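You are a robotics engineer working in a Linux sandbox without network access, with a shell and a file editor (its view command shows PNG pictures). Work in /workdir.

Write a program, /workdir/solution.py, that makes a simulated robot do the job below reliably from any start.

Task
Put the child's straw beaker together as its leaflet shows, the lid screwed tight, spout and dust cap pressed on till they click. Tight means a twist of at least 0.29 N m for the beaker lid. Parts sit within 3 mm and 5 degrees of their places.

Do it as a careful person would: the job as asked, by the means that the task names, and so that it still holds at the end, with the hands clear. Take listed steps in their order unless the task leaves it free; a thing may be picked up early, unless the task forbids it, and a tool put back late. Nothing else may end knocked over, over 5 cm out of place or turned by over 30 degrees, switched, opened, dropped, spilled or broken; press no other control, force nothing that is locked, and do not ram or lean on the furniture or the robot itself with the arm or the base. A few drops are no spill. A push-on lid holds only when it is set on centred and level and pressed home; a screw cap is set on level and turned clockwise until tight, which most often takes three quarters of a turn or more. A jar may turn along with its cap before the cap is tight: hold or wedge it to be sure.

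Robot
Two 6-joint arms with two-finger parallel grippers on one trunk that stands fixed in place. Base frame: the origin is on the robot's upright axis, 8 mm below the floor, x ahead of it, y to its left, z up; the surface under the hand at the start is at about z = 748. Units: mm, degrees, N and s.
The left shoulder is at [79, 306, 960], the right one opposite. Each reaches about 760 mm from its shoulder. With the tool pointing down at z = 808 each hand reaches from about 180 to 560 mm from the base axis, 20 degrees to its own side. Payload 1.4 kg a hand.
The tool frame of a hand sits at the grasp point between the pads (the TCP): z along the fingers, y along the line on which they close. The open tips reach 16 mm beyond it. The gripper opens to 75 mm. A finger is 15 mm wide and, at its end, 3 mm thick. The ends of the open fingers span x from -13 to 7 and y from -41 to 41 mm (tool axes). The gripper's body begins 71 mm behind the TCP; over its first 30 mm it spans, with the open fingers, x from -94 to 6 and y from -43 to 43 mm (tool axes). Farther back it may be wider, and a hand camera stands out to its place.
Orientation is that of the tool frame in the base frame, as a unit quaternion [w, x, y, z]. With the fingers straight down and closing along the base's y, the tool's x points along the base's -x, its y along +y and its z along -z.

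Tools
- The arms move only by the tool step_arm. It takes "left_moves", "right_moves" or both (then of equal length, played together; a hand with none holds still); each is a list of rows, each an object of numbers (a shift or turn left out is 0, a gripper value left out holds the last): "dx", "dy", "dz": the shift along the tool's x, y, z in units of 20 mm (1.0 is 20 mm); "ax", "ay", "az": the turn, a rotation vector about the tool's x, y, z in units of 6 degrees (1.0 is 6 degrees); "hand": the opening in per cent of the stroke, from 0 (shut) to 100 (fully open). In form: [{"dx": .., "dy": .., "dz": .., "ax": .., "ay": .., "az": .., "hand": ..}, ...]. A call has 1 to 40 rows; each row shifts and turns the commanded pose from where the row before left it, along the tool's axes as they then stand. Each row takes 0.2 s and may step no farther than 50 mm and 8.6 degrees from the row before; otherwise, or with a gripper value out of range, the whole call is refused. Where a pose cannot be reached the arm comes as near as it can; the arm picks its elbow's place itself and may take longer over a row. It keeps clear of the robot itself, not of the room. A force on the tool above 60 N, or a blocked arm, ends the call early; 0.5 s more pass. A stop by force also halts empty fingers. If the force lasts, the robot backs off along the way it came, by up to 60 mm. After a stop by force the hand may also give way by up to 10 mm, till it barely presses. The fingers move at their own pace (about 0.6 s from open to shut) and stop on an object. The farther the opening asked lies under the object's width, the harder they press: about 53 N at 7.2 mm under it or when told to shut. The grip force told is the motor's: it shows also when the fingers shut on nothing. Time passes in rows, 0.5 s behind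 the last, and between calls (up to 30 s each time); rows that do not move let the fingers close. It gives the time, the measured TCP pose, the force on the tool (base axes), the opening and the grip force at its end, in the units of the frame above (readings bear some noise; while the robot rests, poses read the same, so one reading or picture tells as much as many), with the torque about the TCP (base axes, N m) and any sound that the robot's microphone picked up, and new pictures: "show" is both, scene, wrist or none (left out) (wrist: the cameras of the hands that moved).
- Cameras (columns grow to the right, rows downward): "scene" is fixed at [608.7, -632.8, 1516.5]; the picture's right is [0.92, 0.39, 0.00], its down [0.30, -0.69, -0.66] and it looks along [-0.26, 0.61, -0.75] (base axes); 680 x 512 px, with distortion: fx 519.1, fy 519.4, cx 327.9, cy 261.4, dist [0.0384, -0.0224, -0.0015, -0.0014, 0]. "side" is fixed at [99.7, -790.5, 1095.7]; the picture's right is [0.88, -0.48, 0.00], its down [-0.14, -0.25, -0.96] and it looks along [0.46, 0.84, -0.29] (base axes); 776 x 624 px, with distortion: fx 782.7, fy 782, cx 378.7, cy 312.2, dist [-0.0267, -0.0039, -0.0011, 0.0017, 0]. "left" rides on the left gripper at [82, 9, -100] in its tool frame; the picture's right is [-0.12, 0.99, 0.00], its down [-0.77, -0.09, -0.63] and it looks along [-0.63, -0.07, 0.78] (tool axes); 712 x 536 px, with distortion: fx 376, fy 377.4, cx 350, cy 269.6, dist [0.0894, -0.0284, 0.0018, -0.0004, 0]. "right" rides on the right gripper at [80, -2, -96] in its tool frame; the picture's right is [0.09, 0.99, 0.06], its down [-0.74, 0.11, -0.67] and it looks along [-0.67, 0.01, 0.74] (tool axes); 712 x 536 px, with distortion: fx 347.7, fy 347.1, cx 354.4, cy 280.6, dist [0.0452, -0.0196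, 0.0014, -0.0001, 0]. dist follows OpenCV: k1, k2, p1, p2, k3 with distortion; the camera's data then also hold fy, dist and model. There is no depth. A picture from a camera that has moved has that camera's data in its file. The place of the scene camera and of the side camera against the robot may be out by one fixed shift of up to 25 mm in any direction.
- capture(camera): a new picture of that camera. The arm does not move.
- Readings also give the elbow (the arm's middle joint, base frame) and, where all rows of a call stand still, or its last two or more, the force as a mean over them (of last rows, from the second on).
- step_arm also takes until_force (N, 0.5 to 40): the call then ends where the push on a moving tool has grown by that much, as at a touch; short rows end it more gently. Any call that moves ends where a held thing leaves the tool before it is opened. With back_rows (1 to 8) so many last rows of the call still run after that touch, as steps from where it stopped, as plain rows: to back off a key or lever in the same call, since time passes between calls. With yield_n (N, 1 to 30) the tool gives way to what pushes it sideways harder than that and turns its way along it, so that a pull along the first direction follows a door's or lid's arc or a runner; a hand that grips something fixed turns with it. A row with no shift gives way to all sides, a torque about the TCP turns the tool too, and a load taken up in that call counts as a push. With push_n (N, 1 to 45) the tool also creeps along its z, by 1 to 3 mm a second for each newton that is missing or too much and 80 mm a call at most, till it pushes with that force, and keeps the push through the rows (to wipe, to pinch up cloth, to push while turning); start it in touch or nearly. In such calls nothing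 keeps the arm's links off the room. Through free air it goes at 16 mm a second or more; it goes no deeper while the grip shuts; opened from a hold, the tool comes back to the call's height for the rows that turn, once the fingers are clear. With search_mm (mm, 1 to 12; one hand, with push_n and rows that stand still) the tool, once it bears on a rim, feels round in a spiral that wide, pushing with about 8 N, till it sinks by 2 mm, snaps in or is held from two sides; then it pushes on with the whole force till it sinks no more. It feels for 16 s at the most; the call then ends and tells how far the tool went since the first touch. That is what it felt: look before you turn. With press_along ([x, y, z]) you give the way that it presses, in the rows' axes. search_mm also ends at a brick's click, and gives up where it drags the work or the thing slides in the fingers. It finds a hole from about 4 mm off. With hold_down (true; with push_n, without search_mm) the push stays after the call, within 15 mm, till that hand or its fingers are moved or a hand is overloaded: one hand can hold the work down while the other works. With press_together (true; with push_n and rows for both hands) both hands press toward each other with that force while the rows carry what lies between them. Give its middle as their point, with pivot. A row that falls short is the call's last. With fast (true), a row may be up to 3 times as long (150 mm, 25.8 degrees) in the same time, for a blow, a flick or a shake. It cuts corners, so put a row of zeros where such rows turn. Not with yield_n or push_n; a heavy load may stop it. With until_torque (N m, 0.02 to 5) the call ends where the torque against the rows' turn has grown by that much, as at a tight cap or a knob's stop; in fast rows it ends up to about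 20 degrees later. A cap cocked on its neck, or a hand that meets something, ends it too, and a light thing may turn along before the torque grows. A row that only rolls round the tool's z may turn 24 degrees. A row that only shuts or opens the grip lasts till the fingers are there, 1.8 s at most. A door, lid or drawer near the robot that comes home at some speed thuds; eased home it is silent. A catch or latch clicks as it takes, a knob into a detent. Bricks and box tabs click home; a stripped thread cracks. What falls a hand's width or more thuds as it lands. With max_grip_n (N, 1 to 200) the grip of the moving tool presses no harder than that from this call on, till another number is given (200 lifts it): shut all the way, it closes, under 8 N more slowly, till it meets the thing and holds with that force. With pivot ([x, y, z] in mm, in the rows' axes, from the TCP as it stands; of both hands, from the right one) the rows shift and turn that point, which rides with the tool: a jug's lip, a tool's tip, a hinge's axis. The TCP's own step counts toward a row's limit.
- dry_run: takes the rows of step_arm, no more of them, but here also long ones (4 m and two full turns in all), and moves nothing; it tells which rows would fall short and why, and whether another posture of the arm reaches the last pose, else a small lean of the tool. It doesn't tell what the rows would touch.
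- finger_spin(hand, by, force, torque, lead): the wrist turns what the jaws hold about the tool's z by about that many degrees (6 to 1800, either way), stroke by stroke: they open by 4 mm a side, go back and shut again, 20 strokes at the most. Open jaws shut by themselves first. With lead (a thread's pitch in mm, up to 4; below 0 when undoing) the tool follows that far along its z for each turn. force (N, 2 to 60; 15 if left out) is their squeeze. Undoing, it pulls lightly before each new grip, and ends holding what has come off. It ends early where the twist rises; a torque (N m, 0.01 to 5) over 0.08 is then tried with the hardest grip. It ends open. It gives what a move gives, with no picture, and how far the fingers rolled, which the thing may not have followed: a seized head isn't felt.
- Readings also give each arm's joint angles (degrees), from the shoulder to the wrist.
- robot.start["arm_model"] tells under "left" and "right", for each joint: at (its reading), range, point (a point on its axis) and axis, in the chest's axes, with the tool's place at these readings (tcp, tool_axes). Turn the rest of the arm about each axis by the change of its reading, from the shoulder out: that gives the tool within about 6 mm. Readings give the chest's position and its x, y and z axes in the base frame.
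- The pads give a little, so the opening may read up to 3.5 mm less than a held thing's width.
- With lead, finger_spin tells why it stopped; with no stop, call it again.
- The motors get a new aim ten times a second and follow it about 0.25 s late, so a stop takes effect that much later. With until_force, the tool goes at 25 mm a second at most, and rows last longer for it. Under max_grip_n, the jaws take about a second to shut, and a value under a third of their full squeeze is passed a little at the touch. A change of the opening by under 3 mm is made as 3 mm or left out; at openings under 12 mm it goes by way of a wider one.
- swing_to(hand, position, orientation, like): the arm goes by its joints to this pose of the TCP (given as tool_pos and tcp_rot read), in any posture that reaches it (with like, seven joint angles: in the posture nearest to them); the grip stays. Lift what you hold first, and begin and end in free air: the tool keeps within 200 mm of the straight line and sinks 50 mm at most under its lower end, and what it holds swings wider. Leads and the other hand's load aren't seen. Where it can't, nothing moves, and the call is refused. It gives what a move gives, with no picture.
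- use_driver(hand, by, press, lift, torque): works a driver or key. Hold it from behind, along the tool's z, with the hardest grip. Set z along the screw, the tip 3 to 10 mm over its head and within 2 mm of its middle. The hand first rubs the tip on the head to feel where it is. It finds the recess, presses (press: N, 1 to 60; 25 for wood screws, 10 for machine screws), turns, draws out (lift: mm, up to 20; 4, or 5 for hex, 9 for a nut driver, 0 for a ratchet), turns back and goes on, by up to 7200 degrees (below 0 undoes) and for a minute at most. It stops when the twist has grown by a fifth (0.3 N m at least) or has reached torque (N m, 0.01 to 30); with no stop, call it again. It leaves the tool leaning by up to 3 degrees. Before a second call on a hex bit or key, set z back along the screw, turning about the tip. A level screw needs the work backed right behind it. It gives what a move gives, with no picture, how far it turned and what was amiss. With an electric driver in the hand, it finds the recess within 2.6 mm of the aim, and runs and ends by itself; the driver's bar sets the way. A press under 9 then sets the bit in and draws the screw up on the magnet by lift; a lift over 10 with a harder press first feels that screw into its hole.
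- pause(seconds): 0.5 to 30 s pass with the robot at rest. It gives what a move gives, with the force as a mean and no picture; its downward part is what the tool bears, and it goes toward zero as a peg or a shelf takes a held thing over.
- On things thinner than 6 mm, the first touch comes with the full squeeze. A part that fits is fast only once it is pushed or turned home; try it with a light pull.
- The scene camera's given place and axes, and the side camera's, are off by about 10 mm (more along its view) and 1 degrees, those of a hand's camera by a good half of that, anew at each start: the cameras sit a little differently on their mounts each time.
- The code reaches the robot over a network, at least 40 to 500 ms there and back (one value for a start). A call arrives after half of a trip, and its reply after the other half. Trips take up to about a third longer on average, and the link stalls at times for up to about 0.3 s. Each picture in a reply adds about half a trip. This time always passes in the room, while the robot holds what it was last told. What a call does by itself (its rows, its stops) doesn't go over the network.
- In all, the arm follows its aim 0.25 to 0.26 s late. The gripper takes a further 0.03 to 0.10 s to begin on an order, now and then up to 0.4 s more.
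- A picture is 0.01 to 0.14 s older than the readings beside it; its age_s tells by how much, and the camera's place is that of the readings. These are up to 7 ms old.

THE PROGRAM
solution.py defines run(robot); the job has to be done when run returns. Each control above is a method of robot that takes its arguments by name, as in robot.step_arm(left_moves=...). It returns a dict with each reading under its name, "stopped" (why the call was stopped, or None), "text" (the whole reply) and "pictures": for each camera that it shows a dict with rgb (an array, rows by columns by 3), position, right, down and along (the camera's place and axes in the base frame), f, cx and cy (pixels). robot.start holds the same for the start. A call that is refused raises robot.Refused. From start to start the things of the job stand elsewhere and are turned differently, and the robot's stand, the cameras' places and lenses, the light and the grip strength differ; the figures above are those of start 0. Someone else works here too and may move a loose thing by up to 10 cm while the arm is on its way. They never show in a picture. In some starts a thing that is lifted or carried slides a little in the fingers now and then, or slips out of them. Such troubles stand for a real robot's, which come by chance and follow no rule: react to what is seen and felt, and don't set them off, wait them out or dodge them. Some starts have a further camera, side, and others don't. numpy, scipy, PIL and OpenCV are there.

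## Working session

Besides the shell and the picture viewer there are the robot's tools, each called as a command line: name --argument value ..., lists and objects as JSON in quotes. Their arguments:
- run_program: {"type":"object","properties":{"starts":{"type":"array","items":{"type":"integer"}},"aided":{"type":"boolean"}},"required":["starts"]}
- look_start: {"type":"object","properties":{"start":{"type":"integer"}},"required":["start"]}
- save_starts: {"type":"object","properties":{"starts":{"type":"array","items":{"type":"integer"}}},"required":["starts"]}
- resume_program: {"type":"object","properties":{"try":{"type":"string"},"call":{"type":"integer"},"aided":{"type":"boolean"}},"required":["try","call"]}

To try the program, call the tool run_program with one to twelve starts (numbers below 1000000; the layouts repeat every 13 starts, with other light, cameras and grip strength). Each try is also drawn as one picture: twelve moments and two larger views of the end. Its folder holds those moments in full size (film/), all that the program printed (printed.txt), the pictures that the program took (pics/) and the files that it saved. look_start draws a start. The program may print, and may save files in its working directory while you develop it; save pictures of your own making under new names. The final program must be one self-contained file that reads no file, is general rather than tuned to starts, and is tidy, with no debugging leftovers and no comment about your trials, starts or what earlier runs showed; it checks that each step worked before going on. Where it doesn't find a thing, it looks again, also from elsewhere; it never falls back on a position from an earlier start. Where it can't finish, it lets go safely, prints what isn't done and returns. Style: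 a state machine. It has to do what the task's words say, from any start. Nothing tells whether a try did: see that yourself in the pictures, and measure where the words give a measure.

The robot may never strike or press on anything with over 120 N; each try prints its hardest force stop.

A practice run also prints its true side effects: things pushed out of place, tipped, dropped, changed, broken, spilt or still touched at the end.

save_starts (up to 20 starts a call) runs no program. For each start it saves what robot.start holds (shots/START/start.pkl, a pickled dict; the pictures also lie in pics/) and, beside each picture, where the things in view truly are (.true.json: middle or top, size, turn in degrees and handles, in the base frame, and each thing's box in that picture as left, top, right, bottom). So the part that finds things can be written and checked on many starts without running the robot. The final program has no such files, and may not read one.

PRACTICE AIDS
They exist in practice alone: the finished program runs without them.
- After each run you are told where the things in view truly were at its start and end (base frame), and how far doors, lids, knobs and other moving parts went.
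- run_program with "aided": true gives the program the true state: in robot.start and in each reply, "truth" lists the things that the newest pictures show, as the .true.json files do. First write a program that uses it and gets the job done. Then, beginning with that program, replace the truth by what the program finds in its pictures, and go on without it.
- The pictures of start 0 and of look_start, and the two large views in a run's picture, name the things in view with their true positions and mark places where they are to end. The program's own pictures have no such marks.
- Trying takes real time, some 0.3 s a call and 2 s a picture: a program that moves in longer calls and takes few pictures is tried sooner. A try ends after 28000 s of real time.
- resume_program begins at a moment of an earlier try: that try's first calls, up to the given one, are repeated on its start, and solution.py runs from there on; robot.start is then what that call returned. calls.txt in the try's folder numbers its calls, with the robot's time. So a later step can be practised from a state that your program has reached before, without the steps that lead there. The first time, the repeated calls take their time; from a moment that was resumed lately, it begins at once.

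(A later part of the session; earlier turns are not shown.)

```bash
cd /workdir; ls runs/080_start88 runs/080_start88/film; cat dev/st.py; head -5 runs/080_start88/calls.txt | cut -c1-300; grep -i -c click runs/080_start*/calls.txt; grep -n "def tighten" -A62 solution.py
```

```text
runs/080_start88:
calls.txt
film
film.png
pics
printed.txt
solution.py

runs/080_start88/film:
00_0s.png
01_52s.png
02_91s.png
03_170s.png
04_272s.png
05_385s.png
06_599s.png
07_785s.png
08_983s.png
09_1199s.png
10_1407s.png
11_1658s.png
#!/usr/bin/env python3
"""compact statistics of runs: python3 dev/st.py 029"""
import sys,glob,re,numpy as np
for d in sorted(glob.glob(f'/workdir/runs/{sys.argv[1]}*'),key=lambda d:(d.split('_')[0],int(d.split('start')[1]))):
    try: T=open(d+'/trace.txt').read().splitlines()
    except FileNotFoundError: continue
    out=[];low={}
    for l in T:
        w=l.split()
        v=[float(x) for x in re.findall(r'-?\d+\.\d*',l)]
        if l.startswith('=='):
            st=w[4]
            if st=='PICK':
                m=re.search(r'PICK (.*) (left|right) cost (\d+) pitch (\d+)',l);out.append(f"| {w[1]} {m[1].split()[-1][:4] if 'seal' not in m[1] else 'seal'} {m[2][0]} c{m[3]} p{m[4]}" if m else '| PICK?')
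            elif st in('SCREW','TIGHTEN','PRESS','PUT_DOWN','INSPECT','REFIT'): out.append(st[:3].lower())
        elif l.startswith('SETBACK'): out.append('<<'+l[8:70]+'>>')
        elif len(w)>1 and w[1]=='relative':
            if v[2]<3.5: out.append(f"d{np.hypot(*v[:2]):.1f},{v[2]:.0f}"+('!' if v[2]>-1.6 else ''))
            elif v[2]<16: out.append('h')
        elif len(w)>1 and w[1]=='sink' and v[2]>4: out.append(f'BIND{v[2]:.0f}')
        elif len(w)>1 and w[1]=='seated': out.append(f"s{np.hypot(*v[:2]):.1f},{v[2]:.1f}"+(f",t{np.hypot(*v[3:5]):.0f}" if np.hypot(*v[3:5])>2 else ''))
        elif len(w)>1 and w[1]=='twists': out.append(f"tw{len(v)}:{v[-1]}")
        elif len(w)>1 and w[1]=='push': out.append(w[2])
        elif w[0]=='!': out.append('!'+re.sub(r"[{}']|heard: |'heard': ",'',' '.join(w[2:]))[:20])
        elif len(w)>1 and w[1] in('track','compare'):
            q=min(v[:1] if w[1]=='track' else v[:2])
            if q<.45: low[w[0]]=f"{w[0]}{w[1][0]}{w[2][:3]}{q:.2f}"
    print(d.split('/')[-1],' '.join(out),'LOW',' '.join(list(low.values())[:8]),'\n')
1 0.2 s capture
2 4.5 s step_arm
3 4.7 s capture
4 7.8 s step_arm
5 10.6 s step_arm
runs/080_start85/calls.txt:0
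runs/080_start86/calls.txt:0
runs/080_start87/calls.txt:0
runs/080_start88/calls.txt:0
runs/080_start89/calls.txt:0
runs/080_start90/calls.txt:0
runs/080_start91/calls.txt:0
runs/080_start92/calls.txt:0
runs/080_start93/calls.txt:0
runs/080_start94/calls.txt:0
runs/080_start95/calls.txt:0
runs/080_start96/calls.txt:0
2321:    def tighten(self):
2322-        """On the table the beaker turns along, so it is lifted and the other hand holds it."""
2323-        body = self.body
2324-        height, width, *_ = body.grips[0]
2325-        arm, grasp = self.over(height, width)
2326-        helper = self.world.partner(arm)
2327-        self.take(Move(0.0, arm, body, grasp, width), FIRM)
2328-        if (arm.grip @ grasp)[2, 3] > 6:
2329-            raise Setback("the beaker has slid too far out of the fingers")
2330-        posture, foothold = self.meeting(arm, helper)
2331-        self.travel(arm, posture)
2332-        self.sight_held(arm)
2333-        self.travel(helper, helper.calibration.joints(body.pose @ foothold @ BACK))
2334-        for stroke in range(6):
2335-            self.sight(helper, body, (12, 12, 12))
2336-            helper.reach(body.pose @ foothold, (2, 2))
2337-            helper.close(FIRM, width)
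2338-            is_tight = self.twist(arm)
2339-            arm.press(0)
2340-            helper.let_go()
2341-            if is_tight:
2342-                break
2343-            arm.roll(arm.tool, body.pose[:3, 2], TWIST[1:])
2344-        else:
2345-            raise Setback("the lid doesn't get tight")
2346-        self.pending.remove(State.TIGHTEN)
2347-        self.go_home(helper)
2348-        self.sight_held(arm)
2349-        return State.CHOOSE
2350-
2351-    def meeting(self, arm, helper):
2352-        """Where an arm can hold the beaker aslant by its lid while the helper takes its foot.
2353-
2354-        A place nearby, low over the table and far from its edge is preferred. Gives the arm's
2355-        posture, and the helper's grasp.
2356-        """
2357-        world = self.world
2358-        options = grid(span(80, 40) + 440, span(120, 40), world.table.height + span(45, 22) + 115,
2359-                       (span(20, 20) - 90 * helper.side) * DEG, np.array([60, 70, 80]) * DEG)
2360-        beakers = shift(options[:, :3]) @ turn(Z, options[:, 3]) @ turn(Y, options[:, 4])
2361-        beakers = (beakers[:, None] @ HEADINGS)[:, :, None]
2362-        holds = arm.calibration.joints(beakers @ turn(Z, -TWIST[::8]) @ inv(arm.grip))
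2363-        helps = helper.calibration.joints(beakers @ FOOT @ [np.eye(4), BACK])
2364-        costs = [(strain(joints) + 5 * np.abs(joints[..., 3:]).sum(-1)).max(-1)
2365-                 for joints in (holds, helps)]
2366-        first, second = [cost.argmin(1) for cost in costs]
2367-        planners = [Planner(world, a, [self.body], world.partner(a).home)
2368-                    for a in (arm, helper)]
2369-
2370-        def surcharge(i):
2371-            rooms = [planners[0].room(joints, STROKE, True) for joints in holds[i, first[i]]]
2372-            rooms += [planners[1].room(joints, STROKE) for joints in helps[i, second[i]]]
2373-            return crowding(min(rooms), 15, 35)
2374-
2375-        middles = (beakers[:, 0, 0] @ shift(60 * Z))[:, :3, 3]
2376-        risks = (middles[:, 2] / 3 + np.maximum(world.beyond_boards(middles), -100) / 4
2377-                 + norm(middles - self.body.middle, axis=1) / 12)
2378-        _, i = cheapest(costs[0].min(1) + costs[1].min(1) + risks, surcharge, 800)
2379-        if i is None:
2380-            raise Setback("the hands can't meet")
2381-        return holds[i, first[i], 0], inv(HEADINGS[first[i]]) @ HEADINGS[second[i]] @ FOOT
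2382-
2383-    @staticmethod
```

View /workdir/runs/080_start88/film.png

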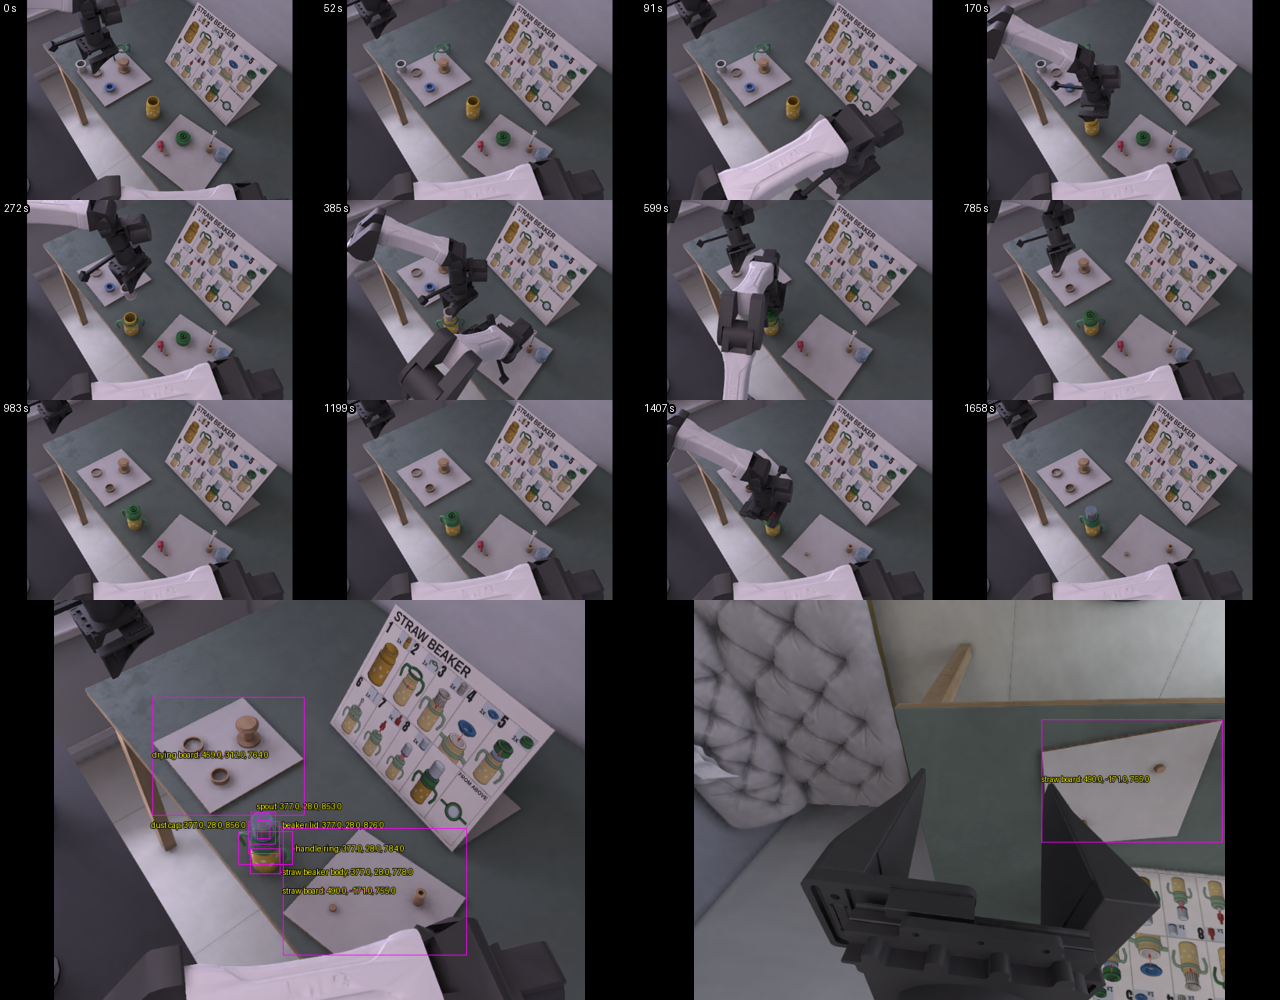

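View /workdir/runs/080_start94/film.png

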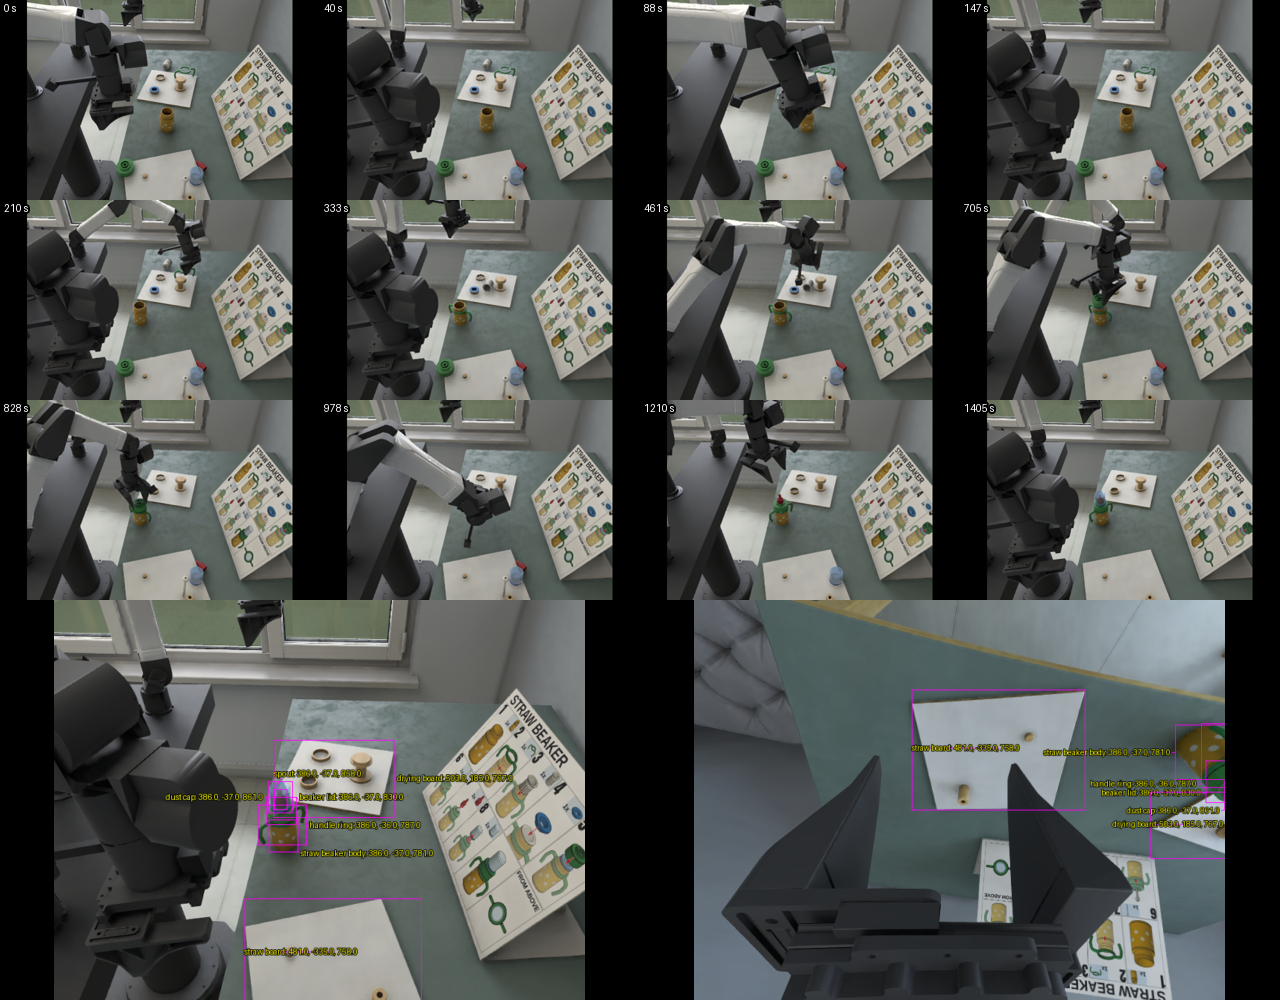

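View /workdir/runs/080_start86/film.png

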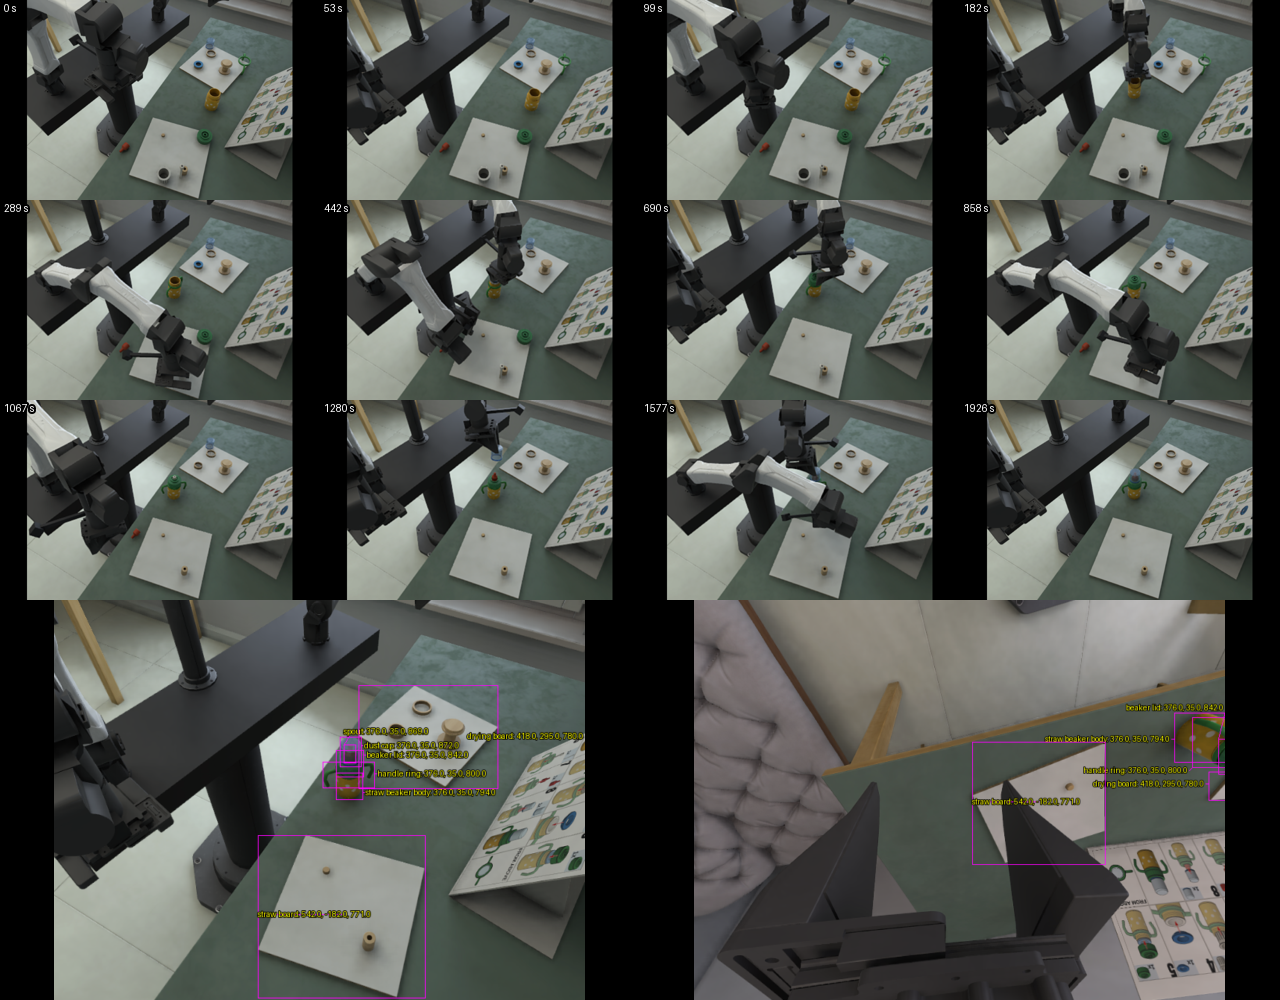

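```bash
cd /workdir && cat dev/mont.py | head -30; for s in 86 88 94; do ls runs/080_start$s/pics | grep png | wc -l; ls runs/080_start$s/pics | grep png | tr '\n' ' ' | cut -c1-1500; echo; done
```

```text
import cv2,sys,numpy as np
def mont(files,out,cols=3,w=680,h=520):
    ims=[]
    for f in files:
        im=cv2.imread(f) if isinstance(f,str) else f
        if im is None: continue
        s=min(w/im.shape[1],h/im.shape[0])
        im=cv2.resize(im,None,fx=s,fy=s,interpolation=cv2.INTER_AREA if s<1 else cv2.INTER_CUBIC)
        c=np.zeros((h,w,3),np.uint8); c[:min(h,im.shape[0]),:min(w,im.shape[1])]=im[:h,:w]
        if isinstance(f,str): cv2.putText(c,f[-40:],(4,14),0,0.45,(0,255,255),1)
        ims.append(c)
    while len(ims)%cols: ims.append(np.zeros((h,w,3),np.uint8))
    cv2.imwrite(out,np.vstack([np.hstack(ims[i:i+cols]) for i in range(0,len(ims),cols)]))
if __name__=='__main__':
    mont(sys.argv[5:],sys.argv[1],int(sys.argv[2]),int(sys.argv[3]),int(sys.argv[4]))
181
000_left.png 000_right.png 000_scene.png 000_side.png 001_left.png 003_right.png 008_left.png 012_left.png 016_left.png 020_left.png 024_left.png 028_left.png 032_left.png 036_left.png 043_right.png 047_right.png 051_right.png 055_right.png 059_right.png 063_right.png 067_right.png 071_right.png 075_scene.png 076_side.png 080_left.png 092_left.png 094_left.png 101_left.png 106_left.png 112_left.png 117_left.png 118_right.png 122_left.png 123_right.png 125_left.png 126_right.png 133_left.png 134_right.png 141_right.png 156_right.png 161_right.png 162_left.png 171_right.png 172_left.png 174_right.png 175_left.png 177_right.png 178_left.png 185_left.png 186_right.png 193_left.png 200_left.png 204_left.png 205_right.png 214_left.png 215_right.png 217_left.png 219_right.png 221_left.png 222_right.png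 227_left.png 228_right.png 235_right.png 244_right.png 248_right.png 249_left.png 255_right.png 256_left.png 259_right.png 260_left.png 262_right.png 263_left.png 270_left.png 271_right.png 277_left.png 292_left.png 305_left.png 315_left.png 328_left.png 334_left.png 339_left.png 345_left.png 347_right.png 360_left.png 365_left.png 371_left.png 376_right.png 383_right.png 387_right.png 388_left.png 393_right.png 394_left.png 405_right.png 406_left.png 408_right.png 409_left.png 418_left.png 419_right.png 425_right.png 431_left.png 434_left.png 437_left.png 440_left.png 443_left.png 447_left.png 450_left.png 453_left.png 458_right.png 461_right.png 464_right.png 467_right.png 470_right

199
000_left.png 000_right.png 000_scene.png 000_side.png 001_left.png 003_right.png 008_left.png 012_left.png 016_left.png 019_left.png 023_left.png 027_left.png 031_left.png 035_left.png 041_right.png 045_right.png 049_right.png 053_right.png 056_right.png 060_right.png 064_right.png 068_right.png 072_scene.png 073_side.png 077_left.png 088_left.png 090_left.png 097_left.png 102_left.png 111_left.png 116_left.png 117_right.png 124_left.png 125_right.png 128_left.png 129_right.png 135_left.png 136_right.png 142_left.png 149_left.png 154_left.png 155_right.png 170_left.png 171_right.png 182_left.png 183_right.png 197_left.png 198_right.png 203_left.png 204_right.png 207_left.png 208_right.png 214_left.png 215_right.png 220_left.png 226_left.png 231_left.png 232_right.png 238_left.png 239_right.png 242_left.png 243_right.png 248_left.png 249_right.png 251_left.png 252_right.png 258_left.png 259_right.png 266_right.png 273_right.png 277_right.png 278_left.png 288_right.png 289_left.png 291_right.png 292_left.png 294_right.png 295_left.png 298_right.png 299_left.png 305_right.png 306_left.png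 308_right.png 309_left.png 311_right.png 312_left.png 314_right.png 315_left.png 318_right.png 319_left.png 323_right.png 324_left.png 326_right.png 327_left.png 329_right.png 330_left.png 332_right.png 333_left.png 341_right.png 342_left.png 347_right.png 348_left.png 350_right.png 351_left.png 354_right.png 355_left.png 357_right.png 358_left.png 366_right.png 367_left.png 377_right.png 378_l

144
000_left.png 000_right.png 000_scene.png 000_side.png 001_left.png 003_right.png 008_left.png 012_left.png 016_left.png 020_left.png 024_left.png 028_left.png 032_left.png 036_left.png 043_right.png 047_right.png 051_right.png 055_right.png 059_right.png 063_right.png 067_right.png 071_right.png 075_scene.png 076_side.png 080_right.png 089_right.png 092_right.png 099_right.png 105_left.png 111_left.png 116_left.png 117_right.png 121_left.png 122_right.png 124_left.png 125_right.png 132_left.png 133_right.png 140_left.png 146_left.png 161_left.png 164_left.png 168_left.png 171_left.png 174_left.png 178_left.png 181_left.png 184_left.png 190_right.png 193_right.png 196_right.png 200_right.png 203_right.png 206_right.png 210_right.png 213_right.png 216_scene.png 217_side.png 222_right.png 233_right.png 239_right.png 240_left.png 244_right.png 245_left.png 247_right.png 248_left.png 255_left.png 256_right.png 261_left.png 268_left.png 272_left.png 273_right.png 278_left.png 279_right.png 281_left.png 282_right.png 284_left.png 285_right.png 287_left.png 288_right.png 290_left.png 291_right.png 294_left.png 295_right.png 297_left.png 298_right.png 303_left.png 304_right.png 311_right.png 317_right.png 321_right.png 322_left.png 328_right.png 329_left.png 331_right.png 332_left.png 338_left.png 339_right.png 343_right.png 358_right.png 369_right.png 381_right.png 394_right.png 399_right.png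 404_right.png 410_right.png 412_left.png 426_right.png 431_right.png 437_right.png 441_right
```

```bash
cd /workdir && sed -n 2383,2487p solution.py
```

```text
    @staticmethod
    def twist(arm):
        """Turns the lid by one stroke, a little at a time. Gives whether it has become tight."""
        tool, axis, twists = arm.tool, arm.held.pose[:3, 2], [0.0]
        for angle in TWIST[1:]:
            arm.roll(tool, -axis, [angle - 3 * DEG, angle])
            twists.append(arm.moment @ axis)
            if np.mean(twists[-2:]) > TIGHT:
                break
        return np.mean(twists[-2:]) > TIGHT

    def press(self):
        """Presses the last part down with the fingertips, harder and harder until it clicks."""
        body, part = self.body, self.body.load[-1]
        button = body.local(part.pose[:3, 3])[2] + part.model.button
        arm, grasp = self.over(button * part.scale + 4, 0, FINGERTIP, leans=span(30, 10) * DEG)
        self.approach(arm, body, grasp)
        arm.reach(body.pose @ grasp, (1, 2))
        arm.close(FIRM)
        arm.clicked = False
        for push in PUSHES:
            arm.press(push)
            if arm.clicked:
                break
        arm.press(0)
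        part.clicked |= arm.clicked
        arm.let_go()
        if not part.clicked:
            self.unload()
            raise Askew(f"the {part.model.name} doesn't click home")
        part.pose = coaxial(part.pose, part.seat_on(body))
        self.pending.remove(State.PRESS)
        return State.CHOOSE

    # RECOVER and LEAVE ----------------------------------------------------------------------------

    def after_setback(self, state, setback):
        """The state that follows one that has failed."""
        self.setbacks[len(self.body.load)] += 1
        if state is State.LEAVE:
            return State.END
        if max(self.setbacks.values()) > SETBACKS:
            return State.LEAVE
        return State.REFIT if isinstance(setback, Askew) else State.RECOVER

    def recover(self):
        """Clears the view for a new survey; a beaker that is held is stood down first."""
        for arm in self.arms:
            arm.press(0)
            if arm.opening < 3:
                arm.held = None
        arms = sorted(self.arms, key=lambda arm: bool(arm.held))
        for arm in arms:
            self.draw_back(arm)
        for arm in arms:
            if arm.held is not self.body:
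                self.go_home(arm)
            if arm.held:
                self.world.track_held(arm, [self.world.view(arm.name)])
        return State.CHOOSE if self.is_held(self.body) else State.SURVEY

    def draw_back(self, arm):
        """Takes a hand out from among the things, or lifts what it holds clear of the beaker."""
        if not arm.held:
            if Planner.hand_gap(arm.tool, arm.opening, self.world.points) < 20:
                arm.let_go(0)
        elif self.world.is_on_beaker(arm.held):
            rise = self.body.points[:, 2].max() + 20 - arm.held.points[:, 2].min()
            arm.glide(shift(max(rise, 0) * Z) @ arm.tool)

    def leave(self):
        if self.holder:
            self.recover()
        if self.holder:
            self.lay_down(self.holder)
        self.recover()
        return State.END

    def lay_down(self, arm):
        """Puts what is held on a free place, whichever way up it is."""
        thing = arm.held
        spots = np.array(list(self.handy_spots(thing, thing.radius + 10)))
        foot = np.r_[thing.middle[:2], thing.points[:, 2].min()]
        places = np.vstack(shift(spots)[:, None] @ HEADINGS) @ shift(-foot) @ thing.pose
        self.plan = self.plan_move(thing, places)
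        if self.plan:
            with suppress(Setback):
                self.put_down()

    def undone(self):
        words = {State.SCREW: "screwed down", State.TIGHTEN: "tight", State.PRESS: "pressed home"}
        lacks = [(self.body.load[-1], words[state]) for state in self.pending]
        lacks += [(part, "fitted") for part in self.loose]
        return [f"the {part.model.name} isn't {lack}" for part, lack in lacks]


def run(robot):
    job, state = Job(robot), State.SURVEY
    while state is not State.END:
        try:
            state = getattr(job, state.name.lower())()
        except (Setback, robot.Refused) as setback:
            print(f"{state.name}: {setback}")
            state = job.after_setback(state, setback)
    print("Not done: " + "; ".join(job.undone()) if job.undone() else "The beaker is put together.")
```

```bash
cd /workdir && R=runs/080_start; python3 dev/mont.py v/inner080.png 4 480 362 ${R}86/pics/185_left.png ${R}86/pics/186_right.png ${R}86/pics/227_left.png ${R}86/pics/228_right.png ${R}88/pics/214_left.png ${R}88/pics/215_right.png ${R}88/pics/258_left.png ${R}88/pics/259_right.png ${R}94/pics/255_left.png ${R}94/pics/256_right.png ${R}94/pics/303_left.png ${R}94/pics/304_right.png; ls runs/080_start88/pics | grep png | tail -75 | tr '\n' ' '
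```

```text
404_right.png 405_left.png 411_left.png 412_right.png 419_left.png 433_left.png 445_left.png 459_left.png 474_left.png 479_left.png 496_left.png 499_left.png 502_left.png 505_left.png 508_left.png 511_left.png 514_left.png 517_left.png 522_right.png 526_right.png 529_right.png 532_right.png 535_right.png 538_right.png 541_right.png 544_right.png 547_scene.png 548_side.png 551_left.png 557_left.png 560_left.png 562_right.png 577_left.png 580_left.png 586_left.png 592_right.png 598_right.png 602_right.png 603_left.png 607_right.png 608_left.png 610_right.png 611_left.png 613_right.png 614_left.png 624_left.png 625_right.png 631_right.png 638_right.png 644_right.png 645_left.png 651_right.png 652_left.png 655_right.png 656_left.png 658_right.png 659_left.png 665_left.png 666_right.png 671_left.png 692_right.png 705_right.png 710_right.png 711_left.png 725_right.png 726_left.png 745_right.png 746_left.png 748_right.png 749_left.png 751_right.png 752_left.png 757_left.png 758_right.png 764_left.png 
```

View /workdir/v/inner080.png

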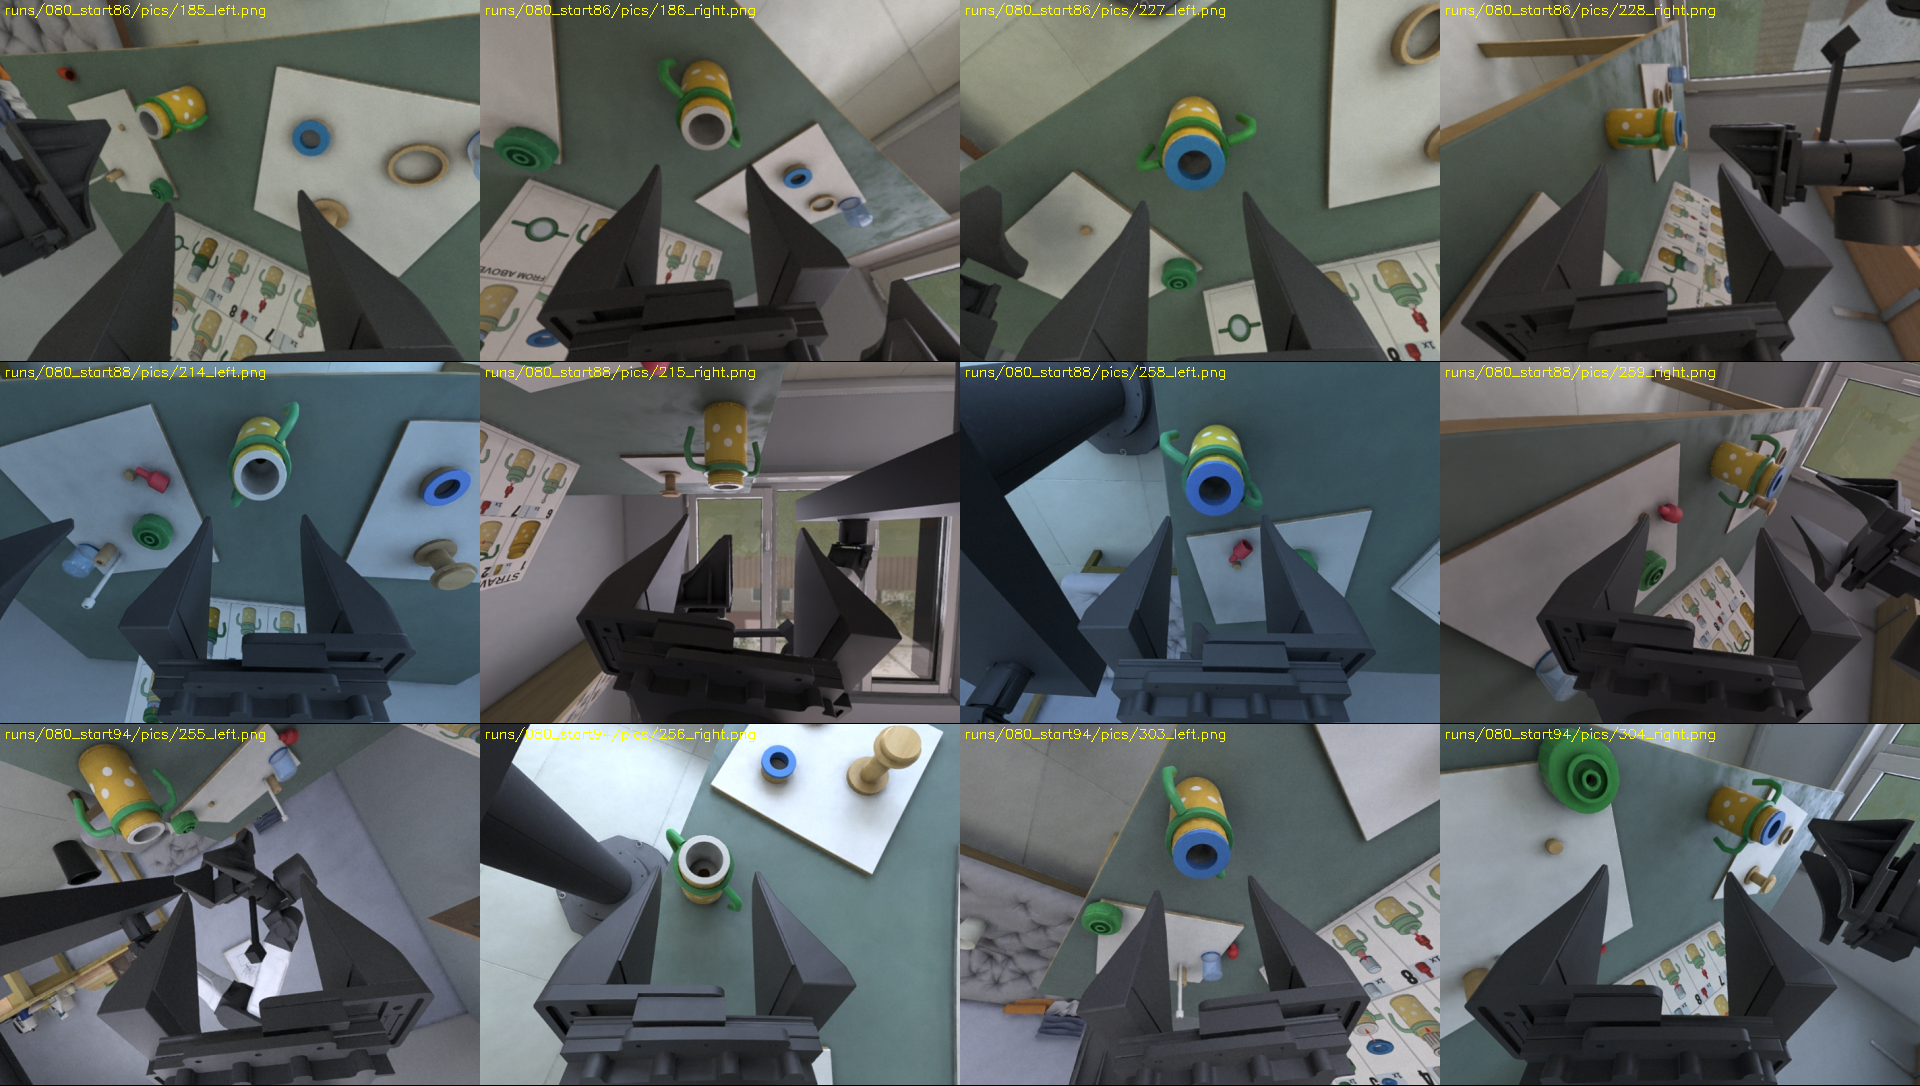

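```bash
cd /workdir && R=runs/080_start; python3 dev/mont.py v/inner080b.png 3 560 422 ${R}88/pics/547_scene.png ${R}88/pics/624_left.png ${R}88/pics/625_right.png ${R}94/pics/146_left.png ${R}94/pics/216_scene.png ${R}94/pics/222_right.png; cmp solution.py dev/final_070.py && cmp solution.py runs/080_start96/solution.py && echo same
```

```text
same
```

View /workdir/v/inner080b.png

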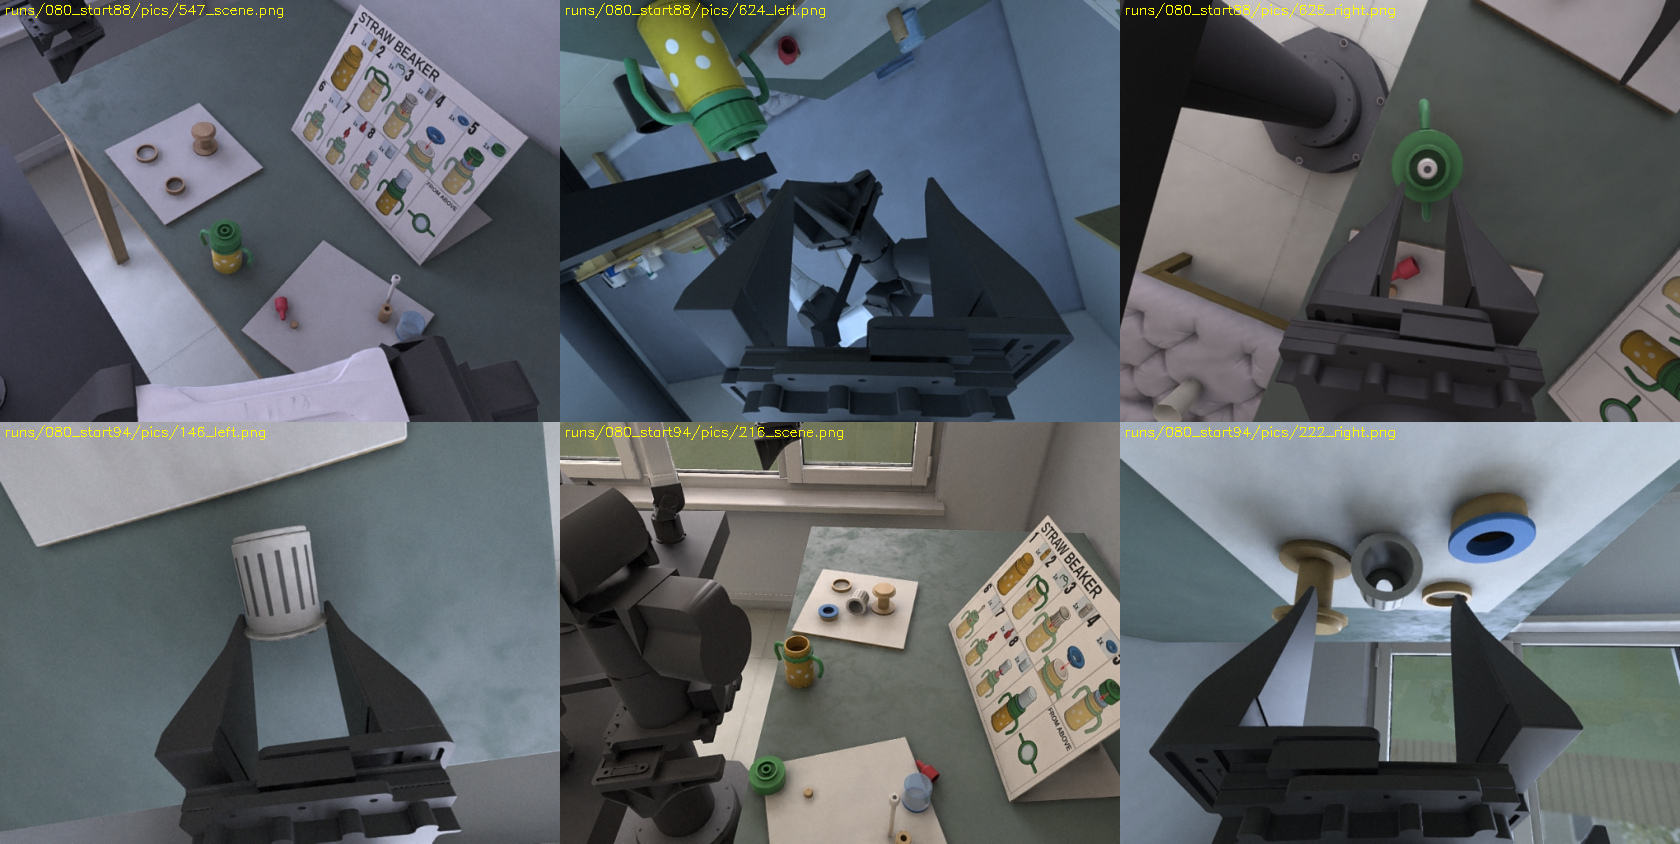

